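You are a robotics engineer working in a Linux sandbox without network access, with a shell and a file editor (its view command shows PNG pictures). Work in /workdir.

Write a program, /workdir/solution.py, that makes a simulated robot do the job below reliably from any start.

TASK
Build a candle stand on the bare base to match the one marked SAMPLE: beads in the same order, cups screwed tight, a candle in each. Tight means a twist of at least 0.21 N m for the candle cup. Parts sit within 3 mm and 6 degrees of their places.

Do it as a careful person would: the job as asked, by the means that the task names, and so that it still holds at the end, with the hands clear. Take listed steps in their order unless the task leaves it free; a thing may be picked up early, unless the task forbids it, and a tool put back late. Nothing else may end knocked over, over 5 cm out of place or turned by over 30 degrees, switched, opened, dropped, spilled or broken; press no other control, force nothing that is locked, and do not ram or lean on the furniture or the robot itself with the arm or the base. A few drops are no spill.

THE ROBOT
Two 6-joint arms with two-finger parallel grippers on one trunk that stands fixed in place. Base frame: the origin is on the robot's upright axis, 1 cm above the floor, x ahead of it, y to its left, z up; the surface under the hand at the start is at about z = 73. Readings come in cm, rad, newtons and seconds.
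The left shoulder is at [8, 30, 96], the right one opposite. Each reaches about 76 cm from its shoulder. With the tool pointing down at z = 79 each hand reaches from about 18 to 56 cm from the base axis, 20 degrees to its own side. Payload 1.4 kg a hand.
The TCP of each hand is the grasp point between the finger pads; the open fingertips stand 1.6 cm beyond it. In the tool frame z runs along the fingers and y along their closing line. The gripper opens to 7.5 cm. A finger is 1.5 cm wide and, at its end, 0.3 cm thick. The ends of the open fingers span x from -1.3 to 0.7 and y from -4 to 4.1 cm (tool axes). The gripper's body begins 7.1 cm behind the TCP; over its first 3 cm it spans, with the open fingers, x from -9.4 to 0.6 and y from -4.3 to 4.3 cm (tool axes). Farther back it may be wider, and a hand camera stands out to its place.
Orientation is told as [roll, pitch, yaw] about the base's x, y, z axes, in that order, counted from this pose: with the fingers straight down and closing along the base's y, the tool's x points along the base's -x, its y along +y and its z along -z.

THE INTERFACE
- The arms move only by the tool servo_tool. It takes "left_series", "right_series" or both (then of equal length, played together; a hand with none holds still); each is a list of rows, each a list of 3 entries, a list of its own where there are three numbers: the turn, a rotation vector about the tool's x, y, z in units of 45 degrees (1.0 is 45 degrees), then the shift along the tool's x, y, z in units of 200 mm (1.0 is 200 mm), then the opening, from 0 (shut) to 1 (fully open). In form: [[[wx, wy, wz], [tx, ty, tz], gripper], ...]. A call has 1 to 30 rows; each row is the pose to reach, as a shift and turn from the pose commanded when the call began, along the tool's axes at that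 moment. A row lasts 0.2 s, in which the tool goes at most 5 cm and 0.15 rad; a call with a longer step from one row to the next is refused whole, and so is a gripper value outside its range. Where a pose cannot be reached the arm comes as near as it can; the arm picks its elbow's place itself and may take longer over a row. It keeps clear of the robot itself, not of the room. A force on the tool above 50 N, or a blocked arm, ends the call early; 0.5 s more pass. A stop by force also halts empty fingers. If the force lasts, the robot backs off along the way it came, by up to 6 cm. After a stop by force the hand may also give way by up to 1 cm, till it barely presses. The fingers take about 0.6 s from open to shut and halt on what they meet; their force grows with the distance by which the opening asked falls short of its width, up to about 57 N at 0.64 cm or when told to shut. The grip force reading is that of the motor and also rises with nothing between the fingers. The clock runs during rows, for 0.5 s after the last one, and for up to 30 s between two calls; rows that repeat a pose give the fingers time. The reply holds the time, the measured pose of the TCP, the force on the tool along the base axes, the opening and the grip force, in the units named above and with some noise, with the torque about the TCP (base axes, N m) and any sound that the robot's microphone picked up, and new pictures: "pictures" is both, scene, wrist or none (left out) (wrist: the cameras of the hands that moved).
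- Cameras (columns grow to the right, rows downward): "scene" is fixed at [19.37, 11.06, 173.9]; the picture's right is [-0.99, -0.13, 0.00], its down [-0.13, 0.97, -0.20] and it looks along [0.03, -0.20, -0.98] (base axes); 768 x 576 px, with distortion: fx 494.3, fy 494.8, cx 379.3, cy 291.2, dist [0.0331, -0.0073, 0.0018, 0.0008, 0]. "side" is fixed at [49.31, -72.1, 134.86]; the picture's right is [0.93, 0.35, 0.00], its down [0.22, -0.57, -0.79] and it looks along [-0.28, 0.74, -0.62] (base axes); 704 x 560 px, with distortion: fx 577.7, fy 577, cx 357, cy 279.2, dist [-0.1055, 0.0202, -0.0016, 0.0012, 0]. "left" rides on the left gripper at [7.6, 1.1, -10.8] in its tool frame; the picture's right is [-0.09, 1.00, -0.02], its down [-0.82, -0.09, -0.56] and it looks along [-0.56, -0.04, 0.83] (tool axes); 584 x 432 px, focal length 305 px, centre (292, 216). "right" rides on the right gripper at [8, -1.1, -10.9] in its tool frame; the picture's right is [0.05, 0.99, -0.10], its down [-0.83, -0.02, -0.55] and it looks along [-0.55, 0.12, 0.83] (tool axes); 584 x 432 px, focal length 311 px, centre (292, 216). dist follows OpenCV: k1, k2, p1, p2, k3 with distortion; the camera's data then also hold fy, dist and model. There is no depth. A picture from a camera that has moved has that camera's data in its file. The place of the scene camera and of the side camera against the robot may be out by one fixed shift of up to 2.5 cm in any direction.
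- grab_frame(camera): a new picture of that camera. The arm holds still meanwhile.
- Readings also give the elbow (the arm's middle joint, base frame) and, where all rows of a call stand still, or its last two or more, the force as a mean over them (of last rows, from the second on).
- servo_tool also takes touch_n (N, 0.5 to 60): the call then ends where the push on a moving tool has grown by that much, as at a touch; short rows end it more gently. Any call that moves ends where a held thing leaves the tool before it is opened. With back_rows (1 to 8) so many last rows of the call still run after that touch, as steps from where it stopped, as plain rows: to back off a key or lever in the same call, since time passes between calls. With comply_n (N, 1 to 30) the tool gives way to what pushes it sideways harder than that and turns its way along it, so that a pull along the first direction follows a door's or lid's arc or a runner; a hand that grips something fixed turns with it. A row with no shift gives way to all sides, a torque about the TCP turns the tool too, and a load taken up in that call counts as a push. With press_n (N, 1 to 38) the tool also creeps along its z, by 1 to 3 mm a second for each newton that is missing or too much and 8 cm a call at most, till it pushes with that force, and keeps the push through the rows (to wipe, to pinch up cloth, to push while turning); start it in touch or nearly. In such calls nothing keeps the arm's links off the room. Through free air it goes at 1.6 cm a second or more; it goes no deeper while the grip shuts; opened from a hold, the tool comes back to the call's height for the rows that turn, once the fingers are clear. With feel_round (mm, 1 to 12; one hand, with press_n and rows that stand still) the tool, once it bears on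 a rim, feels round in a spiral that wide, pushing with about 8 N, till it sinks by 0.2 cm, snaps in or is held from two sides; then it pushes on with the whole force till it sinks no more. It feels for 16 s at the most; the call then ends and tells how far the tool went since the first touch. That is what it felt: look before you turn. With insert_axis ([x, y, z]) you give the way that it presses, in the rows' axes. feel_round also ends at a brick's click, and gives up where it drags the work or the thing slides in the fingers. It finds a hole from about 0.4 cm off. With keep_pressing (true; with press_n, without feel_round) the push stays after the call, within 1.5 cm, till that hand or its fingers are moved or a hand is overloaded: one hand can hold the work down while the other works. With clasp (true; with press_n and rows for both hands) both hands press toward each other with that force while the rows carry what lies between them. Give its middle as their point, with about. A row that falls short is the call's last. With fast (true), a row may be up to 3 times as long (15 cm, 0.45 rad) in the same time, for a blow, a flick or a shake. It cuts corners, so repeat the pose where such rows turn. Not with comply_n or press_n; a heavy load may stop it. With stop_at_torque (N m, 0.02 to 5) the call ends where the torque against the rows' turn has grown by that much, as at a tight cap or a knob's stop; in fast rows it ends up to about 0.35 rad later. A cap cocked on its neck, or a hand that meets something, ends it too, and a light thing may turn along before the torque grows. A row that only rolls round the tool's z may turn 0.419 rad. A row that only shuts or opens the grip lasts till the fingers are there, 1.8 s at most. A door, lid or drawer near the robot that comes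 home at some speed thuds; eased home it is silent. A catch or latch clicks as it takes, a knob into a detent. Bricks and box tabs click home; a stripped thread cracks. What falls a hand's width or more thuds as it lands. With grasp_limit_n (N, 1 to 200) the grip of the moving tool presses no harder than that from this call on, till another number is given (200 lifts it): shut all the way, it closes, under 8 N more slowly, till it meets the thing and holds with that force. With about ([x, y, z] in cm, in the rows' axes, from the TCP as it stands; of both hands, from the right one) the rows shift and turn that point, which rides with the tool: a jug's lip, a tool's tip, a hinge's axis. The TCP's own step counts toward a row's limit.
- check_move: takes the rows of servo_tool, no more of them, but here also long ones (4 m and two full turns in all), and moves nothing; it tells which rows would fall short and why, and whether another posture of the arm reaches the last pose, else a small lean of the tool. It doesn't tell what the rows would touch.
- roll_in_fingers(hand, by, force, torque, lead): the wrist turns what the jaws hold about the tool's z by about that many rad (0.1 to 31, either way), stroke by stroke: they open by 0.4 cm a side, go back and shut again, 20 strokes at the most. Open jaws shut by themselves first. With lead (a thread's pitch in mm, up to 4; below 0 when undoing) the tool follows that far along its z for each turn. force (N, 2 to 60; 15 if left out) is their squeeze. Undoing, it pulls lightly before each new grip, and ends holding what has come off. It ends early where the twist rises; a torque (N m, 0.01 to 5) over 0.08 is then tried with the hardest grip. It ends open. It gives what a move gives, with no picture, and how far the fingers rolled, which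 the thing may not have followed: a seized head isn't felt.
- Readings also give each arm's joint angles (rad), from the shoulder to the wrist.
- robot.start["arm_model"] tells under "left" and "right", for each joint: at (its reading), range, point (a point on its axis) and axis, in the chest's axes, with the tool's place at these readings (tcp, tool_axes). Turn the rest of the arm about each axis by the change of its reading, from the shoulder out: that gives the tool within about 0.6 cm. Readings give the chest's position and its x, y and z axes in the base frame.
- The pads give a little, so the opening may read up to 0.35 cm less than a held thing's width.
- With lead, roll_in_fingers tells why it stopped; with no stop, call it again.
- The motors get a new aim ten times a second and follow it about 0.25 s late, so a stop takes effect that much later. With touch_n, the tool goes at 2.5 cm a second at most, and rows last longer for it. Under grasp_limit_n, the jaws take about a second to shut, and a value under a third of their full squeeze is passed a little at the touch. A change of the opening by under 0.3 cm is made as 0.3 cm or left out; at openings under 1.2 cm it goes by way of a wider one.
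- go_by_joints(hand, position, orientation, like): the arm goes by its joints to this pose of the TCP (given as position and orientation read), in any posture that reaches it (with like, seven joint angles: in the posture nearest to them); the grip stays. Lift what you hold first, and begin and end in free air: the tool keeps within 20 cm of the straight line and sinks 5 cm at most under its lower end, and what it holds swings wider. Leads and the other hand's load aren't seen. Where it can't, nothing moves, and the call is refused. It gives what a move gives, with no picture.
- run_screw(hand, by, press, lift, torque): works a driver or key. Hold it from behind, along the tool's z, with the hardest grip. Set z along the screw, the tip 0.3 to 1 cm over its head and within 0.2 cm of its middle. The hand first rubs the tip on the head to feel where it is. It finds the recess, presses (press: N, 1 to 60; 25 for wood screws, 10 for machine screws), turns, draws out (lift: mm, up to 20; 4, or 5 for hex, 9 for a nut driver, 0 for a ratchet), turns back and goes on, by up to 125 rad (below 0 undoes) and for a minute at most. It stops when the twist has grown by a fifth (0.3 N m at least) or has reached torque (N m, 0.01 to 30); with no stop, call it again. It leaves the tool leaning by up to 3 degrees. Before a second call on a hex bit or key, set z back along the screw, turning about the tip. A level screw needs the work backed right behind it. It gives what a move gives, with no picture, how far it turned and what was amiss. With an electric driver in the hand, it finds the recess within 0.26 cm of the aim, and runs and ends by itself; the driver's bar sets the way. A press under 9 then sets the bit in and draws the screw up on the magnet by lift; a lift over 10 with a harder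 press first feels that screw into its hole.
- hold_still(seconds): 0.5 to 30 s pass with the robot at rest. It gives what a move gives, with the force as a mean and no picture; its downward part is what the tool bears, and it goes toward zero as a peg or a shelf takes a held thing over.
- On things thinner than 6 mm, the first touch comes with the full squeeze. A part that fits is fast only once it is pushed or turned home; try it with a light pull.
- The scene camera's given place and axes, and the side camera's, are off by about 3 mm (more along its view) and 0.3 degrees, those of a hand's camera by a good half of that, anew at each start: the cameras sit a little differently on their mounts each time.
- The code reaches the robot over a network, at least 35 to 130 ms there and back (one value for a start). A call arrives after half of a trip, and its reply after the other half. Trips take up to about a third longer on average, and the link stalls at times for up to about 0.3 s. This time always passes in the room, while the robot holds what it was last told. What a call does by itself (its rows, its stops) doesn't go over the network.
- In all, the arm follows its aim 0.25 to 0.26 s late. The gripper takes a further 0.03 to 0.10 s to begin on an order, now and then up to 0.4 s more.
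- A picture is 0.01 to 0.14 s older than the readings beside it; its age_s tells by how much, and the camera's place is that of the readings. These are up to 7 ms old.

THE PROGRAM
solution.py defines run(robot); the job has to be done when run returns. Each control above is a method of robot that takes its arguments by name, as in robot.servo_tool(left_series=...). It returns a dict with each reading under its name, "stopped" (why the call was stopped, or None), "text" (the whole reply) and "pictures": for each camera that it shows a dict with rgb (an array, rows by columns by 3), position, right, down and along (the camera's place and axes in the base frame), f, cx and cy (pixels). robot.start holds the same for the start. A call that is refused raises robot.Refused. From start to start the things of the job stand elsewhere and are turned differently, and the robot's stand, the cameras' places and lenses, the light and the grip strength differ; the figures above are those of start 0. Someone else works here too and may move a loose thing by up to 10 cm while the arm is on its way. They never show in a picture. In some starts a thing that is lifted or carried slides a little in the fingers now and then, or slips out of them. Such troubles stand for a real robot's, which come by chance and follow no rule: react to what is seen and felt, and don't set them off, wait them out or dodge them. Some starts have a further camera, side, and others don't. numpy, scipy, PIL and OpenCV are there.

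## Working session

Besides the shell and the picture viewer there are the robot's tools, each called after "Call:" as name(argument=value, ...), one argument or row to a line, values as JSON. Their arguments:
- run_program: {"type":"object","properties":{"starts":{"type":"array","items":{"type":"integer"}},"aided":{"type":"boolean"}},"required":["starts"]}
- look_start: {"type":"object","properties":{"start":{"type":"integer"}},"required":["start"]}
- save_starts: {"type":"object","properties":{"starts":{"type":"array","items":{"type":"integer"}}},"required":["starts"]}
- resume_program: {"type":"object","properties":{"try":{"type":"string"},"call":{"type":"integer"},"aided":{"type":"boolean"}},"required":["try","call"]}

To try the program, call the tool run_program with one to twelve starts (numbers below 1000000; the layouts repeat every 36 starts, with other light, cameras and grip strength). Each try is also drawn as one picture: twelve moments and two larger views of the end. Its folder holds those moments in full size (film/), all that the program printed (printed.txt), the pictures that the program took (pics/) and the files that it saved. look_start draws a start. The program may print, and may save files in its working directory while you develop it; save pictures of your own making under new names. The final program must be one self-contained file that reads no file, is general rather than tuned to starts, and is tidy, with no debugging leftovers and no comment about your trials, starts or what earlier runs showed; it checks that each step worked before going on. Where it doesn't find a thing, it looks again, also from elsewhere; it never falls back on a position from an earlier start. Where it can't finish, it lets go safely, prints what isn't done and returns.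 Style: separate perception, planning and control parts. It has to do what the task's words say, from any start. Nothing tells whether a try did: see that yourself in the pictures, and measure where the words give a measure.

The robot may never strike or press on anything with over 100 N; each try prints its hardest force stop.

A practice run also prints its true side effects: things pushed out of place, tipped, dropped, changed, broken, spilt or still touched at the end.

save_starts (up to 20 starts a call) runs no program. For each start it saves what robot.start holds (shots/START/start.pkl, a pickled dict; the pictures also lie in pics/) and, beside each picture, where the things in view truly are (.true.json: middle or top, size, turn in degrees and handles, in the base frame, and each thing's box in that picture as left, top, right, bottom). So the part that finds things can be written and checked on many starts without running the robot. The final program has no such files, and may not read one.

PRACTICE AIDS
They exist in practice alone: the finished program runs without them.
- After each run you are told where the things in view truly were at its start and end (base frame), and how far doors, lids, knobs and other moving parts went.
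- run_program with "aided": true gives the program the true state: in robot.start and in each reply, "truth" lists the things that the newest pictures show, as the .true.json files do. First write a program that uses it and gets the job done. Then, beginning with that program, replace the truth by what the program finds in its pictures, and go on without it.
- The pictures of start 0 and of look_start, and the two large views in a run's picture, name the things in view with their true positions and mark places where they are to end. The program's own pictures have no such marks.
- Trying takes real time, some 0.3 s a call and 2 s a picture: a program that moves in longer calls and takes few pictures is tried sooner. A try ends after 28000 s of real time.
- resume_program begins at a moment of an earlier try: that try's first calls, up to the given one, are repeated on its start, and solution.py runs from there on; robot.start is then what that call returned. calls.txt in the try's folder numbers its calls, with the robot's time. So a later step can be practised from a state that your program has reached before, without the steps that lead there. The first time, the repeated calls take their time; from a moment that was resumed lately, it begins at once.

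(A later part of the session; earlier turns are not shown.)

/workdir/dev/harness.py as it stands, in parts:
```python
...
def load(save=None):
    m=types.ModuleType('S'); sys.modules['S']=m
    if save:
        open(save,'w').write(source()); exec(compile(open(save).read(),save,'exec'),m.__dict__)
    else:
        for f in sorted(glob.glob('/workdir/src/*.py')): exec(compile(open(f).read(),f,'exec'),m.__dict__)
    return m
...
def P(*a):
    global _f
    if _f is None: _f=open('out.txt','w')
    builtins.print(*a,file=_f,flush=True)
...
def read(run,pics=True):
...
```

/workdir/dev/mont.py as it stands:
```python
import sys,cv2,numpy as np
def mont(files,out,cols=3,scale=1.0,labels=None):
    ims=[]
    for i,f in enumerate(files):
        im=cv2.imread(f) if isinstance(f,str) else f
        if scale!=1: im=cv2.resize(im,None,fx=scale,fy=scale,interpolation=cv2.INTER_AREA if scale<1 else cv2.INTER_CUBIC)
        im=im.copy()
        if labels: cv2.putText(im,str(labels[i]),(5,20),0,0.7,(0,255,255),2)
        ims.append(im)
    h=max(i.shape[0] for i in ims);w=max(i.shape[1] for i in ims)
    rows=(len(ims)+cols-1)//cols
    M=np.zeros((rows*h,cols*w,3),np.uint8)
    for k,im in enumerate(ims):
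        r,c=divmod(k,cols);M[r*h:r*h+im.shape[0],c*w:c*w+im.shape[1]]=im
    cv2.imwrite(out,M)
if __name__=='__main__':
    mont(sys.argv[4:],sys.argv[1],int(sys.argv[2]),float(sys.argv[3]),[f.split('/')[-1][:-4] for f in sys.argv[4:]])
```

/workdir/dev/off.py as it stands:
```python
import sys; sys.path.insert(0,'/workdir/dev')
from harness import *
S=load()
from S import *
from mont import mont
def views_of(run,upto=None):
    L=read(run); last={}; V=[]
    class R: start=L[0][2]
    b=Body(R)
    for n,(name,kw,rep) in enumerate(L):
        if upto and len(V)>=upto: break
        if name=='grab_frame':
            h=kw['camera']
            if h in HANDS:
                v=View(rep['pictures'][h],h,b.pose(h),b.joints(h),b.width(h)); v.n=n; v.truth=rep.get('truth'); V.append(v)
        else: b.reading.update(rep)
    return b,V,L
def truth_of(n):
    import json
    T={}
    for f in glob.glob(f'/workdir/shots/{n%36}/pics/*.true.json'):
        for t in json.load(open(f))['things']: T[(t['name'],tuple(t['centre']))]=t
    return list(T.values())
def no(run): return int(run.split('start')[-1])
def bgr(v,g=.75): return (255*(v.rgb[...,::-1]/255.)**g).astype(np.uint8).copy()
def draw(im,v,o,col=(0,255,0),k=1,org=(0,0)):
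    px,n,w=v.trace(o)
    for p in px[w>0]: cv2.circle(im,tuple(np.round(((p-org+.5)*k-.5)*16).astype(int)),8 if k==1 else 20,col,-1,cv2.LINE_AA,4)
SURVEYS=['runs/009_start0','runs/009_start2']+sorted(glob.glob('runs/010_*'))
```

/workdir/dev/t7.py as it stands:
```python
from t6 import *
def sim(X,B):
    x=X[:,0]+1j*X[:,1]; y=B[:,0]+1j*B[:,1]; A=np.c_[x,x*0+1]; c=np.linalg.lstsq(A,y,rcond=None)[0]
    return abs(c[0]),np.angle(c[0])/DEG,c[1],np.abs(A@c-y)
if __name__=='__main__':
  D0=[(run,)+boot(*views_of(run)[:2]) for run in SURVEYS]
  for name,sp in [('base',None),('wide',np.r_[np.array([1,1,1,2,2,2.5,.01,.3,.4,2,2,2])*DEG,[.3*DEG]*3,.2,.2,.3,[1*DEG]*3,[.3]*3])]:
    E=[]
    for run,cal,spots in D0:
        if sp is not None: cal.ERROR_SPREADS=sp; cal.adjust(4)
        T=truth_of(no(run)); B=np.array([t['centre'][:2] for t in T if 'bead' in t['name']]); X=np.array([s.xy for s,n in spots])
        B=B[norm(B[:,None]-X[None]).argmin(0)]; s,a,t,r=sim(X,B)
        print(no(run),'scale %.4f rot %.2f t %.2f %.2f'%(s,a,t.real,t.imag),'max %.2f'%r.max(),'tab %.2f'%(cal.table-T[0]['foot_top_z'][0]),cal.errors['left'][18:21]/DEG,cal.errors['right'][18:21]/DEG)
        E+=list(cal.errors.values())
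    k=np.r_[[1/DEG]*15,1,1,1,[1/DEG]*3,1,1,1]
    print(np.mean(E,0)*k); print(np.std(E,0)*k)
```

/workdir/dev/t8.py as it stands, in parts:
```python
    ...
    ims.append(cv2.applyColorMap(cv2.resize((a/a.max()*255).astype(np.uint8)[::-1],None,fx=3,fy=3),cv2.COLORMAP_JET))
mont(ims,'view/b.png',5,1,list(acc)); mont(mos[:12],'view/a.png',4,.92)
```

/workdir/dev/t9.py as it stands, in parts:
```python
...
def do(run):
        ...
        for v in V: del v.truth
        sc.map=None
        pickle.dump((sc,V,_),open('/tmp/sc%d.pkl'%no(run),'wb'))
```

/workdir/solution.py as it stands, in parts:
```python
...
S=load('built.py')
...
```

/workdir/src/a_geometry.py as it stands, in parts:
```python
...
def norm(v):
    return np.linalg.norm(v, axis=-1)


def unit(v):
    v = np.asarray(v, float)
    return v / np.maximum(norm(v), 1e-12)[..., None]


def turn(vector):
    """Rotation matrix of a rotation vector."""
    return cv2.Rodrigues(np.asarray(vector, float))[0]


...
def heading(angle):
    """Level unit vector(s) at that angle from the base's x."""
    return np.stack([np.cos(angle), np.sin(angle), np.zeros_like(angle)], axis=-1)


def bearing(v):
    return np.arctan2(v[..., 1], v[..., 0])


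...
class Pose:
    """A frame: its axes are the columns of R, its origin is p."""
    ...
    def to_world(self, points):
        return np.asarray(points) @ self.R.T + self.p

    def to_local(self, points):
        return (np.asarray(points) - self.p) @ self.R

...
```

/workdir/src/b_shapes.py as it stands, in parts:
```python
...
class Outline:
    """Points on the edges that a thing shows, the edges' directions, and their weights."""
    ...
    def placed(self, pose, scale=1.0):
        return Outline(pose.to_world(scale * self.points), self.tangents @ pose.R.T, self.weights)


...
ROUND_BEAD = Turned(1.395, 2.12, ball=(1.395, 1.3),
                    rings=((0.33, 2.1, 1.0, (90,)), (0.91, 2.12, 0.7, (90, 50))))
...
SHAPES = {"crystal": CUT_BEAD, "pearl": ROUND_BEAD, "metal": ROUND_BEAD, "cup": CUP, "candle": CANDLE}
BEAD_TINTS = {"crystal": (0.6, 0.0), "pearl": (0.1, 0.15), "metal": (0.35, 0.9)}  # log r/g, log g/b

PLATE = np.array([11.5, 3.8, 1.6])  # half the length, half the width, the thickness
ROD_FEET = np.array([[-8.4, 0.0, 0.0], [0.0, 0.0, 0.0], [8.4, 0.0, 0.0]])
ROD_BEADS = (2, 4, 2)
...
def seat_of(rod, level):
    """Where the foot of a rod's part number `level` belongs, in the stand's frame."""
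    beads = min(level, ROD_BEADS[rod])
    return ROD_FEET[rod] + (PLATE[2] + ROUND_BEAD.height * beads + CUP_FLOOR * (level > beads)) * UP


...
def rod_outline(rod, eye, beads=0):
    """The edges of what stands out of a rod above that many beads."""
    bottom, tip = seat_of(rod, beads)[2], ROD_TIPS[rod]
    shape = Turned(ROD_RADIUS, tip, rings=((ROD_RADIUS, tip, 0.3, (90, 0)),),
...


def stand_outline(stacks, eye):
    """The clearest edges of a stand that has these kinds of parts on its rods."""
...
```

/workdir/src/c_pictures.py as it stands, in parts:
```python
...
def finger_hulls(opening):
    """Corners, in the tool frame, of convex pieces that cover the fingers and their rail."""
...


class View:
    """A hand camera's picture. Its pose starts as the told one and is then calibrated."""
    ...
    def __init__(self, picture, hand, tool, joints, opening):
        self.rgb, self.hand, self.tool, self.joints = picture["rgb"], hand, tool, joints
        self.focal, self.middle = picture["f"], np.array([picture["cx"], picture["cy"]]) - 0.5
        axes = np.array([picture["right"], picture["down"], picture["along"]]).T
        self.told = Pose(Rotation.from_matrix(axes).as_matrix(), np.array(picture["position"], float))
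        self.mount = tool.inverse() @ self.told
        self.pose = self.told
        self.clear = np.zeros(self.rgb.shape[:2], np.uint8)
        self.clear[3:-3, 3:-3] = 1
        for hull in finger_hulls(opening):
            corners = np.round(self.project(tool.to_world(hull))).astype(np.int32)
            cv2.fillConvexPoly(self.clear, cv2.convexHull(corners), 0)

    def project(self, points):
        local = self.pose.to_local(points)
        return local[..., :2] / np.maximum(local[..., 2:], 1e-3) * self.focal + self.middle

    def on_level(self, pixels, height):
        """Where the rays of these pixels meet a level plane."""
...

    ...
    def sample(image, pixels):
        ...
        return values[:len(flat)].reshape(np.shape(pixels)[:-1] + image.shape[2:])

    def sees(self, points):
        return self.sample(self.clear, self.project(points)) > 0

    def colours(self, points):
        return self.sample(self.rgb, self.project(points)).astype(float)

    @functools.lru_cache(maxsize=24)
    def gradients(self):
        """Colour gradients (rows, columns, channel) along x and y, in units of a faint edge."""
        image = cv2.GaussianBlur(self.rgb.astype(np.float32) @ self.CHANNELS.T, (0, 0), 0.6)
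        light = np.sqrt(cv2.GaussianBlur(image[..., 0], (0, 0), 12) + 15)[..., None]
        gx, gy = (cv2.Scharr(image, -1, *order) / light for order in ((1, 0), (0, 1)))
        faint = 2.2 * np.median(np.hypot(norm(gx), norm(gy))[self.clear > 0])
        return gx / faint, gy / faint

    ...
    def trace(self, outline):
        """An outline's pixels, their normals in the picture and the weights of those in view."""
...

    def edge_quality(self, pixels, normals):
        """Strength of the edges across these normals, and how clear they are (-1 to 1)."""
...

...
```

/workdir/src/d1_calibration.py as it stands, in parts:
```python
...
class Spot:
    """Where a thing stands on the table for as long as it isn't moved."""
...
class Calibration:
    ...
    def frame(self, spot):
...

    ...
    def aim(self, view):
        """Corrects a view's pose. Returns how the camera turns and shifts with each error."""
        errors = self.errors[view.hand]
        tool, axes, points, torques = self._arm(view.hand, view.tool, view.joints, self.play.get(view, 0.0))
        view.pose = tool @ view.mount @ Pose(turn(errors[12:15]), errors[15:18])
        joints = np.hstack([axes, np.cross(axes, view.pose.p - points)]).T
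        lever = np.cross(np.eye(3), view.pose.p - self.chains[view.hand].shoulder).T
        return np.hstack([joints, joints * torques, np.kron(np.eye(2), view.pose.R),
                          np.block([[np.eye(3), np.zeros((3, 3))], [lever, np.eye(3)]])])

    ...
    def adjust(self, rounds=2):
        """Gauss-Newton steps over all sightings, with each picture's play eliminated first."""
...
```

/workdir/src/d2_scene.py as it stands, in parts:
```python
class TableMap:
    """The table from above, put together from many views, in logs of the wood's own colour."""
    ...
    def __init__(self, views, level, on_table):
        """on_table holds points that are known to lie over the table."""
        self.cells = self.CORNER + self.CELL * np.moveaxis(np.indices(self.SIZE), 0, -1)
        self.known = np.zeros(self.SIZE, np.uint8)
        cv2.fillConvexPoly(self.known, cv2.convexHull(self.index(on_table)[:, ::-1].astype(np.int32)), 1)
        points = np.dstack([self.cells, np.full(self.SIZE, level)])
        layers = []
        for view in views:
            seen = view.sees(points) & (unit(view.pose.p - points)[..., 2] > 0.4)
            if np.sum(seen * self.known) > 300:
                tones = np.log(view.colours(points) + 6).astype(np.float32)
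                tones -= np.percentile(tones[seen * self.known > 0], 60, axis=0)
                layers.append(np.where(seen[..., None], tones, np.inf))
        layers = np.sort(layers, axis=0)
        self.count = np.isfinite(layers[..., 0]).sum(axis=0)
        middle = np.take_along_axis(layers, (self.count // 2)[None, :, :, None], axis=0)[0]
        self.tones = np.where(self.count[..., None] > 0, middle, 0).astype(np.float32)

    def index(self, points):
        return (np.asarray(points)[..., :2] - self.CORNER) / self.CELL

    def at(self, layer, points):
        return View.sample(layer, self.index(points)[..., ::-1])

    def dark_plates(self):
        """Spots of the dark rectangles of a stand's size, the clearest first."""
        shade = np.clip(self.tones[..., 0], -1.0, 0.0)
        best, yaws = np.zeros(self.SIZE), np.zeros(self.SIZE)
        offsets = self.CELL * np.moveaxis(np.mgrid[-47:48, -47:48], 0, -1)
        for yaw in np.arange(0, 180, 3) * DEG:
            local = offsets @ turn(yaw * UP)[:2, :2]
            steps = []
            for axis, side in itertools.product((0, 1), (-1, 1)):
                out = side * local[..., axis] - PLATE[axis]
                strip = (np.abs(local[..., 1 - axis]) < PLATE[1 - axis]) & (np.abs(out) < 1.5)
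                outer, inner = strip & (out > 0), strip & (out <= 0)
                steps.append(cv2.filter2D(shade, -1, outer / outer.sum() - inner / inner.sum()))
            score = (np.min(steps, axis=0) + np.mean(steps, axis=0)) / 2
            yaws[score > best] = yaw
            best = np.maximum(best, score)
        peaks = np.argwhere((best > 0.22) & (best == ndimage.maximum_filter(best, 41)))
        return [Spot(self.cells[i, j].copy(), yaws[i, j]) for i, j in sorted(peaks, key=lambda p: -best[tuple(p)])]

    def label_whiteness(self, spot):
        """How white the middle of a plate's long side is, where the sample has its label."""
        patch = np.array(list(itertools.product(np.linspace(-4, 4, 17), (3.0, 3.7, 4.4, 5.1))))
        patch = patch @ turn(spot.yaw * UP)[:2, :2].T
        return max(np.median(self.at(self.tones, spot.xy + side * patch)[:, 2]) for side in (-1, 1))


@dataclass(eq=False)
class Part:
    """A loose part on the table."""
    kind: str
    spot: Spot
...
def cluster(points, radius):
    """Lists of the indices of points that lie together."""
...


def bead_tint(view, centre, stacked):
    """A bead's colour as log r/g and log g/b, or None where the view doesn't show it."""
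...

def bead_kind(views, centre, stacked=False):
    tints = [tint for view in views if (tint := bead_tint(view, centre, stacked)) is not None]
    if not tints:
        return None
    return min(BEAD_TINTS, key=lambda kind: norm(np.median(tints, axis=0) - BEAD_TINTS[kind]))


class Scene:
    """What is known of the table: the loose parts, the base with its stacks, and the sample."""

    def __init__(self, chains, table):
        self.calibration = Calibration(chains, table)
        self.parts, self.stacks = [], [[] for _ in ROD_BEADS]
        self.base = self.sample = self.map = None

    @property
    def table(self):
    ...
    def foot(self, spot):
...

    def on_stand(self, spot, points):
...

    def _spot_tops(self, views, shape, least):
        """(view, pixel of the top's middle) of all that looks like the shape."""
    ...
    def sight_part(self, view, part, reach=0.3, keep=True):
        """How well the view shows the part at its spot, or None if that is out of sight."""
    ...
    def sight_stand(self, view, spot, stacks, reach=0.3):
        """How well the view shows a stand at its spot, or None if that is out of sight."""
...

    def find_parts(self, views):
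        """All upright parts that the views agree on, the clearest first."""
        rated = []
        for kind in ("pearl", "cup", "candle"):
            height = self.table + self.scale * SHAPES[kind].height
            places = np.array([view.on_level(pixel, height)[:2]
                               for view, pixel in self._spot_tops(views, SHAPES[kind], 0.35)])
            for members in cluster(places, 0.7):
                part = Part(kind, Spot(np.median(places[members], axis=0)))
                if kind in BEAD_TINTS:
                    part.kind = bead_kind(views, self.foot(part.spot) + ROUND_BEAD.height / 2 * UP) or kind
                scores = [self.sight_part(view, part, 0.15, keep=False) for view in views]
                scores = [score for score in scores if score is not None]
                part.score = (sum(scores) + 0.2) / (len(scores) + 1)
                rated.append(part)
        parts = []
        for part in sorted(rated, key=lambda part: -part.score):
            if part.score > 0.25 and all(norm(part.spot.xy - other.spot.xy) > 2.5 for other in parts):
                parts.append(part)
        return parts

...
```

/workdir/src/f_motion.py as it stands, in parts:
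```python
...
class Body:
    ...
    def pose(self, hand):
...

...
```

```bash
cd /workdir; cat > dev/t10.py <<'E'
from t9 import *
import S
src=open('src/d2_scene.py').read().replace('best > 0.22','best > 0.08').replace("        return [Spot(self.cells[i, j].copy()","        print('   plates',np.sort(best[tuple(peaks.T)])[::-1][:5])\n        return [Spot(self.cells[i, j].copy()")
exec(src,S.__dict__); import t9; t9.Scene=S.Scene
for run in SURVEYS:
    sc,V,_=do(run)
    o=[]
    for k in BEAD_TINTS:
        t=[np.median([x for v in V if (x:=bead_tint(v,sc.foot(p.spot)+1.06*UP,False)) is not None],0) for p in sc.parts if p.kind==k]
        o.append('%s %s'%(k[0],np.mean(t,0)))
    for lv in range(4):
        t=[x for v in V if (x:=bead_tint(v,sc.on_stand(sc.sample,seat_of(1,lv)+1.06*UP),True)) is not None]
        o.append('%d%s'%(len(t),np.median(t,0)))
    print('   ',*o,'label %.2f %.2f'%(sc.map.label_whiteness(sc.base),sc.map.label_whiteness(sc.sample)))
    for v in V: del v.truth
    pickle.dump((sc,V,_),open('/tmp/sc%d.pkl'%no(run),'wb'))
E
python3 dev/t10.py
```

```text
   plates [0.28 0.25 0.17 0.15 0.14]
0 18s 14 can 0.69 cry 0.66 cup 0.49 met 0.63 pea 0.62 err 0.08 base 0.02 0.2 sc 1.001 cp/mpcm/cp []
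    c [0.48 0.03] p [0.13 0.14] m [0.32 0.69] 6[0.23 0.66] 5[0.13 0.28] 4[0.55 0.16] 5[0.28 0.69] label -0.12 0.79
   plates [0.29 0.27 0.14 0.13 0.11]
2 14s 13 can 0.68 cry 0.52 cup 0.43 met 0.55 pea 0.63 err 0.11 base 0.02 -0.3 sc 1.005 cp/ppcp/cp ['cup[84. 61.] 0.28']
    c [ 0.48 -0.05] p [0.16 0.1 ] m [0.38 0.53] 6[0.26 0.45] 6[0.14 0.15] 6[0.58 0.01] 5[0.31 0.49] label -0.09 0.93
   plates [0.38 0.28 0.19 0.16 0.14]
37 17s 13 can 0.58 cry 0.51 cup 0.36 met 0.54 pea 0.37 err 0.07 base 0.05 -0.2 sc 1.006 cp/mpcm/cp []
    c [0.46 0.06] p [0.11 0.19] m [0.3  0.79] 6[0.21 0.62] 4[0.15 0.26] 3[0.52 0.2 ] 2[0.3  0.72] label -0.11 0.86
   plates [0.5  0.36 0.16 0.16 0.15]
39 15s 14 can 0.52 cry 0.56 cup 0.42 met 0.50 pea 0.53 err 0.08 base 0.07 0.4 sc 1.009 cp/ppcm/cp []
    c [ 0.42 -0.02] p [0.04 0.14] m [0.26 0.64] 11[0.28 0.49] 10[0.13 0.15] 8[ 0.54 -0.03] 5[0.28 0.56] label -0.14 0.65
   plates [0.32 0.3  0.22 0.17 0.15]
41 17s 14 can 0.57 cry 0.55 cup 0.39 met 0.51 pea 0.48 err 0.12 base 0.02 0.1 sc 1.005 cp/ppcm/cp []
    c [ 0.53 -0.05] p [0.15 0.17] m [0.36 0.58] 7[0.31 0.47] 7[0.17 0.14] 6[ 0.64 -0.05] 6[0.38 0.48] label -0.27 0.77
   plates [0.25 0.21 0.17 0.15 0.12]
42 14s 14 can 0.50 cry 0.51 cup 0.43 met 0.42 pea 0.52 err 0.07 base 0.04 0.1 sc 1.004 pm/pmmp/pm []
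    c [0.56 0.02] p [0.15 0.18] m [0.37 0.71] 7[0.19 0.12] 6[0.26 0.58] 5[0.29 0.57] 2[0.22 0.43] label 0.22 0.95
   plates [0.52 0.29 0.2  0.16 0.15]
44 15s 14 can 0.58 cry 0.54 cup 0.32 met 0.49 pea 0.54 err 0.08 base 0.02 -0.1 sc 1.008 cp/mpcm/cp []
    c [ 0.46 -0.01] p [0.08 0.17] m [0.3  0.72] 7[0.22 0.71] 7[0.08 0.22] 7[0.59 0.13] 6[0.32 0.84] label -0.15 0.63
   plates [0.41 0.26 0.2  0.15 0.13]
47 17s 14 can 0.64 cry 0.62 cup 0.43 met 0.40 pea 0.58 err 0.11 base 0.03 -0.1 sc 1.005 cp/mpcm/cp []
    c [ 0.56 -0.05] p [0.18 0.21] m [0.4  0.72] 10[0.31 0.5 ] 8[0.16 0.15] 6[0.65 0.05] 6[0.39 0.63] label -0.27 0.64
   plates [0.47 0.3  0.19 0.16 0.16]
48 17s 14 can 0.74 cry 0.61 cup 0.47 met 0.55 pea 0.57 err 0.09 base 0.02 -0.3 sc 1.011 cp/ppcp/cp []
    c [ 0.57 -0.11] p [0.14 0.1 ] m [0.42 0.58] 6[0.27 0.38] 6[0.14 0.06] 7[ 0.61 -0.08] 6[0.39 0.46] label -0.11 0.76
   plates [0.46 0.34 0.18 0.17 0.14]
50 15s 14 can 0.69 cry 0.56 cup 0.27 met 0.52 pea 0.51 err 0.23 base 0.03 -0.1 sc 1.008 cp/mpcm/cp []
    c [0.47 0.07] p [0.1  0.21] m [0.3  0.75] 5[0.29 0.51] 3[0.13 0.19] 3[0.61 0.03] 2[0.37 0.58] label -0.40 0.67
   plates [0.47 0.19 0.15 0.15 0.14]
54 12s 13 can 0.57 cry 0.51 cup 0.37 met 0.57 pea 0.55 err 0.26 base 0.03 -0.1 sc 1.008 pp/pppp/pp []
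    c [0.47 0.03] p [0.07 0.18] m [0.28 0.73] 7[0.02 0.08] 6[0.05 0.1 ] 5[0.11 0.19] 5[0.24 0.26] label -0.16 0.18
   plates [0.34 0.32 0.17 0.14 0.13]
57 13s 14 can 0.62 cry 0.57 cup 0.39 met 0.54 pea 0.58 err 0.09 base 0.06 -0.2 sc 1.008 cp/ppcm/cp []
    c [0.48 0.01] p [0.1  0.18] m [0.3  0.75] 6[0.27 0.43] 6[0.13 0.09] 5[ 0.58 -0.04] 5[0.32 0.49] label -0.30 0.59
   plates [0.47 0.35 0.16 0.14 0.11]
59 12s 14 can 0.61 cry 0.58 cup 0.38 met 0.35 pea 0.48 err 0.30 base 0.01 0.2 sc 1.008 cp/ppcm/cp []
    c [ 0.5  -0.07] p [0.16 0.14] m [0.35 0.51] 3[0.27 0.42] 3[0.18 0.14] 2[0.57 0.04] 2[0.38 0.55] label -0.17 0.94
   plates [0.26 0.18 0.12 0.12 0.12]
65 12s 14 can 0.55 cry 0.57 cup 0.45 met 0.44 pea 0.51 err 0.12 base 0.06 0.2 sc 1.002 cp/mpcm/cp []
    c [0.41 0.05] p [0.06 0.16] m [0.25 0.62] 6[0.2  0.55] 5[0.09 0.13] 2[0.53 0.05] 2[0.28 0.64] label -0.07 1.09
```

```bash
cd /workdir; cat > dev/t11.py <<'E'
from off import *
D={no(r):pickle.load(open('/tmp/sc%d.pkl'%no(r),'rb')) for r in SURVEYS}
acc={}
def peak(a,*ax):
    i=np.unravel_index(a.argmax(),a.shape); return [round(float(x[k]),3) for x,k in zip(ax,i)]
ds=np.arange(-.4,.4,.02); zs=np.arange(1.0,2.1,.025)
ims=[]
for n,(sc,V,s) in D.items():
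    fr=sc.calibration.frame(sc.base)
    for v in V:
        eye=fr.to_local(v.pose.p)/s
        if unit(eye)[2]<.6: continue
        def st(pts,tan):
            px,nn,w=v.trace(Outline(pts,tan,1.).placed(fr,s)); return (np.minimum(v.edge_quality(px,nn)[0],12)*w).mean(-1)
        for ax in (0,1):
            for sd in (-1,1):
                e=np.eye(3); pts=sd*(PLATE[ax]+ds)[:,None,None,None]*e[ax]+zs[None,:,None,None]*UP+np.linspace(-.8,.8,12)[:,None]*PLATE[1-ax]*e[1-ax]
                if sd*eye[ax]<PLATE[ax]-1: acc.setdefault('far%d'%ax,[]).append(st(pts,e[1-ax]))
        for r in range(3):
            o=rod_outline(r,eye); sg=-1 if r==0 else 1
            pts=o.points[40:]+ds[:,None,None,None]*[sg,0,0]+ds[None,:,None,None]*[0,1,0]
            acc.setdefault('rod%d'%(r%2),[]).append(st(pts,UP))
            az=bearing(eye-ROD_FEET[r])+np.pi+np.linspace(-.7,.7,5)
            pts=ROD_FEET[r]+.2*heading(az)+(ROD_TIPS[r]+ds*2)[:,None,None]*UP
            acc.setdefault('tip%d'%(r%2),[]).append(st(pts,np.cross(UP,heading(az))))
    t=sc.map.tones; lum=t.mean(2); wood=np.exp(-(norm(t-lum[...,None])/.16)**2-(lum/.7)**2); dark=np.clip(-t[...,0]/.7,0,1)
    ims.append((np.dstack([dark,wood,wood*0])[::-1,::-1]*255).astype(np.uint8))
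for k,a in acc.items():
    a=np.mean(a,0); print(k,peak(a,ds,zs) if 'far' in k else peak(a,ds,ds) if 'rod' in k else peak(a,ds*2), [peak(a[:,j],ds) for j in (8,16,24,32)] if 'far' in k else '')
mont([ims[i] for i in (0,1,2,5,10,13)],'view/a.png',3,1)
E
python3 dev/t11.py
```

```text
far0 [0.02, 1.65] [[0.38], [0.2], [0.06], [-0.08]]
far1 [0.02, 1.65] [[0.34], [0.18], [0.04], [-0.08]]
rod0 [0.06, 0.0] 
tip0 [-0.2] 
rod1 [0.0, 0.0] 
tip1 [-0.32] 
```

View /workdir/view/a.png

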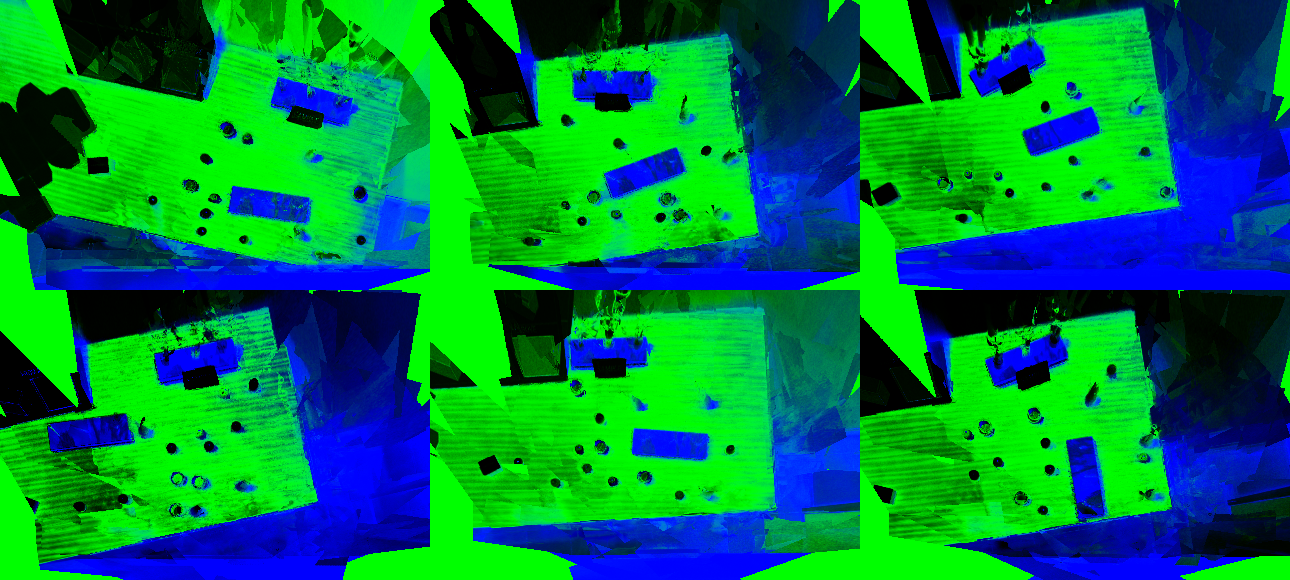

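```bash
cd /workdir; cat > dev/t12.py <<'E'
from off import *
ims=[]
for n in range(36):
    s=pickle.load(open(f'shots/{n}/start.pkl','rb')); P_=s['pictures']
    if 'side' not in P_: continue
    sd=P_['side']; R=np.array([sd['right'],sd['down'],sd['along']]); K=np.array([[sd['f'],0,sd['cx']-.5],[0,sd.get('fy',sd['f']),sd['cy']-.5],[0,0,1]])
    pr=lambda X:cv2.projectPoints((np.atleast_2d(X)-sd['position'])@R.T,np.zeros(3),np.zeros(3),K,np.array(sd.get('dist',[0]*5),float))[0][:,0]
    for h in HANDS:
        c=P_[h]; C=Pose(np.array([c['right'],c['down'],c['along']]).T,np.array(c['position'])); p=pr(C.p)[0]; d=norm(C.p-sd['position'])
        if not(50<p[0]<650 and 50<p[1]<510) or d>75: continue
        r=int(7*sd['f']/d); im=cv2.resize(cv2.getRectSubPix(sd['rgb'][...,::-1].copy(),(2*r,2*r),tuple(p)),(290,290),interpolation=cv2.INTER_CUBIC); im=(255*(im/255.)**.55).astype(np.uint8)
        t=lambda X:tuple(((pr(C.to_world(X))[0]-p)*145/r+145).astype(int))
        B=np.array(list(itertools.product((-2.1,2.1),(-2.1,2.1),(-2.3,0))))
        for a,b in itertools.combinations(B,2):
            if (a!=b).sum()==1: cv2.line(im,t(a),t(b),(0,255,0) if a[2]==b[2]==0 else (0,140,255),1)
        ims.append(im)
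print(len(ims)); mont(ims[:12],'view/a.png',6)
E
python3 dev/t12.py
```

```text
15
```

View /workdir/view/a.png

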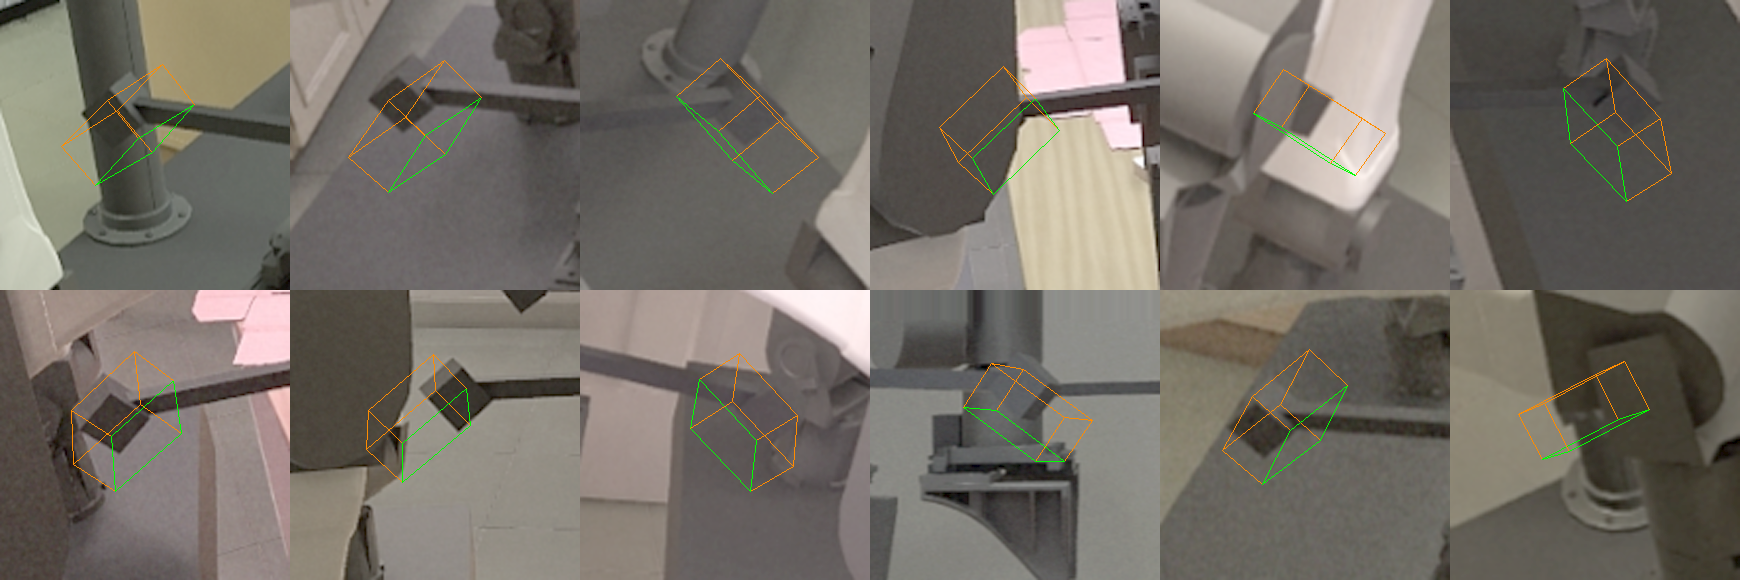

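```bash
cd /workdir; python3 - <<'E'
s=open('src/b_shapes.py').read()
s=s.replace('[11.5, 3.8, 1.6]','[11.54, 3.84, 1.6]').replace('8.4, 0.0','8.46, 0.0').replace('"crystal": (0.6, 0.0), "pearl": (0.1, 0.15), "metal": (0.35, 0.9)','"crystal": (0.54, 0.0), "pearl": (0.13, 0.15), "metal": (0.31, 0.56)')
open('src/b_shapes.py','w').write(s)

s=open('src/c_pictures.py').read()
s=s.replace('lru_cache(maxsize=24)','lru_cache(maxsize=1)').replace('''        self.pose = self.told
''','''        self.pose, self.true_tool = self.told, tool
''').replace('''        for hull in finger_hulls(opening):
            corners = np.round(self.project(tool.to_world(hull))).astype(np.int32)
            cv2.fillConvexPoly(self.clear, cv2.convexHull(corners), 0)
''','''        for hull in finger_hulls(opening):
            self.cover(tool.to_world(hull))

    def cover(self, points):
        """Marks what lies behind the hull of these points as hidden."""
        cv2.fillConvexPoly(self.clear, cv2.convexHull(np.round(self.project(points)).astype(np.int32)), 0)
''')
open('src/c_pictures.py','w').write(s)

s=open('src/d1_calibration.py').read()
s=s.replace("        view.pose = tool @ view.mount @","        view.true_tool, view.pose = tool, tool @ view.mount @")
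open('src/d1_calibration.py','w').write(s)

s=open('src/d2_scene.py').read()
i=s.index('        self.count = np.isfinite');j=s.index('@dataclass(eq=False)')
s=s[:i]+'''        count = np.isfinite(layers[..., 0]).sum(axis=0)
        tones = np.take_along_axis(layers, (count // 2)[None, :, :, None], axis=0)[0]
        tones[count == 0] = 0
        self.wood = woodness(tones) * (count > 0)
        self.dark = np.clip(-tones[..., 0] / 0.7, 0, 1)
        self.white = np.clip(tones[..., 2] / 0.4, 0, 1) * (1 - self.wood)

    def index(self, points):
        return (np.asarray(points)[..., :2] - self.CORNER) / self.CELL

    def at(self, layer, points):
        return View.sample(layer.astype(np.float32), self.index(points)[..., ::-1])

    def find_plate(self, labelled, away_from=None):
        """The spot of the dark plate with wood round it, with or without a white label."""
        def mean(layer, region):
            return cv2.filter2D(layer, -1, region / region.sum(), borderType=cv2.BORDER_CONSTANT)

        offsets = self.CELL * np.moveaxis(np.mgrid[-47:48, -47:48], 0, -1)
        allowed = plate_distance(away_from, self.cells) > 3 if away_from else 1
        best, spot = 0.25, None
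        for yaw in np.arange(0, 360 if labelled else 180, 4) * DEG:
            x, y = np.moveaxis(offsets @ turn(yaw * UP)[:2, :2], -1, 0)
            out = np.maximum(np.abs(x) - PLATE[0], np.abs(y) - PLATE[1])
            plain = ~((np.abs(x) < 5.5) & (y > 1.5) & labelled)
            score = mean(self.dark, plain & (out < 0)) * mean(self.wood, plain & (out > 0) & (out < 1.8)) * allowed
            if labelled:
                score *= mean(self.white, (np.abs(x) < 4.5) & (np.abs(y - 4.2) < 1.5))
            if score.max() > best:
                best, spot = score.max(), Spot(self.cells.reshape(-1, 2)[score.argmax()].copy(), yaw)
        log('plate', labelled, round(float(best), 2))  #DBG
        return spot


def woodness(tones):
    """1 for the wood's own colour, in light or in shade, down to 0 for any other."""
    light = tones.mean(axis=-1)
    return np.exp(-(norm(tones - light[..., None]) / 0.18) ** 2 - (light / 0.8) ** 2)


def plate_distance(spot, points):
    """How far points lie outside a stand's plate."""
    local = (np.asarray(points)[..., :2] - spot.xy) @ turn(spot.yaw * UP)[:2, :2]
    return norm(np.maximum(np.abs(local) - PLATE[:2], 0))


'''+s[j:]
s=s.replace("self.known","known")
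i=s.index('def bead_kind');j=s.index('class Scene')
s=s[:i]+'''def bead_kinds(views, centres, stacked=False):
    """The kind of each bead (None if unseen), allowing for a colour cast that they share."""
    seen = [[tint for view in views if (tint := bead_tint(view, centre, stacked)) is not None]
            for centre in centres]
    tints = {k: np.median(each, axis=0) for k, each in enumerate(seen) if each}
    cast, kinds = np.zeros(2), {}
    for _ in range(3):
        kinds = {k: min(BEAD_TINTS, key=lambda kind: norm(tint - cast - BEAD_TINTS[kind]))
                 for k, tint in tints.items()}
        cast = np.median([cast] + [tint - BEAD_TINTS[kinds[k]] for k, tint in tints.items()], axis=0)
    return [kinds.get(k) for k in range(len(centres))]


'''+s[j:]
s=s[:s.index('    def find_parts')]+'''    def _find_parts(self, views):
        """All upright parts that the views agree on, the clearest first."""
        rated = []
        for kind in ("pearl", "cup", "candle"):
            height = self.table + self.scale * SHAPES[kind].height
            places = np.array([view.on_level(pixel, height)[:2]
                               for view, pixel in self._spot_tops(views, SHAPES[kind], 0.33)])
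            rated += [Part(kind, Spot(np.median(places[members], axis=0))) for members in cluster(places, 0.7)]
        scores = [[self.sight_part(view, part, 0.15, keep=False) for part in rated] for view in views]
        for part, column in zip(rated, zip(*scores)):
            column = [score for score in column if score is not None]
            part.score = (sum(column) + 0.2) / (len(column) + 1)
        parts = []
        for part in sorted(rated, key=lambda part: -part.score):
            if part.score > 0.24 and all(norm(part.spot.xy - other.spot.xy) > 2.5 for other in parts):
                parts.append(part)
        beads = [part for part in parts if part.kind in BEAD_TINTS]
        centres = [self.foot(bead.spot) + ROUND_BEAD.height / 2 * UP for bead in beads]
        for bead, kind in zip(beads, bead_kinds(views, centres)):
            bead.kind = kind
        return [part for part in parts if part.kind]

    def _settle_stand(self, views, spot, stacks):
        """Moves a stand's rough spot to where its edges fit all views best."""
        steps = np.linspace(-1.25, 1.25, 11)
        shifts = np.array([(x, y, 0.0) for x in steps for y in steps])
        yaws = spot.yaw + np.linspace(-6, 6, 7) * DEG
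        scores = np.zeros((len(yaws), len(shifts)))
        for view in (view for view in views if view.sees(self.foot(spot))):
            for k, yaw in enumerate(yaws):
                frame = self.calibration.frame(Spot(spot.xy, yaw))
                outline = stand_outline(stacks, frame.to_local(view.pose.p)).placed(frame, self.scale)
                _, normals, weights = view.trace(outline)
                pixels = view.project(outline.points[weights > 0] + shifts[:, None])
                scores[k] += view.edge_quality(pixels, normals[weights > 0])[1] @ weights[weights > 0]
        k, n = np.unravel_index(scores.argmax(), scores.shape)
        spot.xy, spot.yaw = spot.xy + shifts[n, :2], yaws[k]
        for reach in (0.8, 0.3):
            for view in views:
                self.sight_stand(view, spot, stacks, reach)
            self.calibration.adjust()

    def survey(self, views):
        """Finds the parts, the base and the sample anew."""
        self.parts = self._find_parts(views)
        for view, part in itertools.product(views, self.parts):
            self.sight_part(view, part)
        self.on_table += [part.spot.xy for part in self.parts if part.score > 0.42]
        self.map = TableMap(views, self.table + PLATE[2], np.array(self.on_table))
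        self.sample = self.map.find_plate(labelled=True)
        self.base = self.map.find_plate(labelled=False, away_from=self.sample)
        full = [["pearl"] * count + ["cup", "candle"] for count in ROD_BEADS]
        for spot, stacks in ((self.base, self.stacks), (self.sample, full)):
            if spot:
                self._settle_stand(views, spot, stacks)

    def read_sample(self, views):
        """The kinds of beads on each of the sample's rods, from the bottom up."""
        seats = [seat_of(rod, level) for rod, count in enumerate(ROD_BEADS) for level in range(count)]
        kinds = iter(bead_kinds(views, self.on_stand(self.sample, seats + ROUND_BEAD.height / 2 * UP), True))
        return [[next(kinds) for _ in range(count)] for count in ROD_BEADS]
'''
s=s.replace("        self.base = self.sample = self.map = None\n","        self.base = self.sample = self.map = None\n        self.on_table = []\n")
open('src/d2_scene.py','w').write(s)
s=open('dev/harness.py').read()
s=s.replace("sys.modules['S']=m\n","sys.modules['S']=m; m.log=(lambda *a:P(*a)) if save else (lambda *a:print(*a,end=' | '))\n")
open('dev/harness.py','w').write(s)
E
sed -i 's/        sc.map=None//' dev/t9.py; python3 dev/t9.py
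```

```text
plate True 0.48 | plate False 0.65 | 0 18s 14 can 0.69 cry 0.59 cup 0.49 met 0.63 pea 0.62 err 0.07 base 0.02 0.2 sc 0.997 cp/mpcm/cp []
plate True 0.56 | plate False 0.65 | 2 16s 14 can 0.68 cry 0.47 cup 0.37 met 0.55 pea 0.63 err 0.17 base 0.02 -0.3 sc 1.000 cp/mpcm/cp ['cup[84. 61.] 0.28']
plate True 0.61 | plate False 0.72 | 37 17s 13 can 0.58 cry 0.46 cup 0.36 met 0.54 pea 0.37 err 0.05 base 0.04 -0.2 sc 1.001 cp/mpcm/cp []
plate True 0.58 | plate False 0.7 | 39 16s 14 can 0.52 cry 0.52 cup 0.42 met 0.50 pea 0.53 err 0.08 base 0.07 0.4 sc 1.005 cp/mpcm/cp []
plate True 0.6 | plate False 0.75 | 41 18s 14 can 0.57 cry 0.51 cup 0.39 met 0.51 pea 0.48 err 0.10 base 0.02 0.1 sc 1.002 cp/mpcm/cp []
plate True 0.41 | plate False 0.37 | 42 16s 14 can 0.50 cry 0.48 cup 0.43 met 0.42 pea 0.52 err 0.08 base 70.29 -81.5 sc 0.998 cp/mpcm/cp []
plate True 0.53 | plate False 0.83 | 44 19s 14 can 0.58 cry 0.51 cup 0.32 met 0.49 pea 0.54 err 0.11 base 0.02 -0.1 sc 1.002 cp/mpcm/cp []
plate True 0.53 | plate False 0.74 | 47 21s 14 can 0.64 cry 0.54 cup 0.43 met 0.40 pea 0.58 err 0.12 base 0.04 -0.1 sc 1.000 cp/mpcm/cp []
plate True 0.48 | plate False 0.69 | 48 22s 14 can 0.74 cry 0.57 cup 0.47 met 0.55 pea 0.57 err 0.10 base 0.02 -0.4 sc 1.004 cp/mpcm/cp []
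plate True 0.56 | plate False 0.79 | 50 19s 14 can 0.69 cry 0.50 cup 0.27 met 0.52 pea 0.51 err 0.17 base 0.05 -0.0 sc 1.002 cp/mpcm/cp []
plate True 0.51 | plate False 0.83 | 54 17s 13 can 0.57 cry 0.47 cup 0.41 met 0.57 pea 0.55 err 0.26 base 0.03 -0.1 sc 1.003 cp/mpcm/cp ['cup[81. 11.] 0.26']
plate True 0.47 | plate False 0.72 | 57 20s 14 can 0.62 cry 0.48 cup 0.39 met 0.54 pea 0.58 err 0.09 base 0.06 -0.2 sc 1.002 cp/mpcm/cp []
plate True 0.5 | plate False 0.76 | 59 17s 14 can 0.61 cry 0.55 cup 0.38 met 0.35 pea 0.48 err 0.36 base 0.01 0.2 sc 1.003 cp/mpcm/cp ['candle[84. 18.] 0.25']
plate True 0.47 | plate False 0.5 | 65 16s 14 can 0.55 cry 0.52 cup 0.45 met 0.44 pea 0.51 err 0.16 base 0.06 0.3 sc 0.998 cp/mpcm/cp []
```

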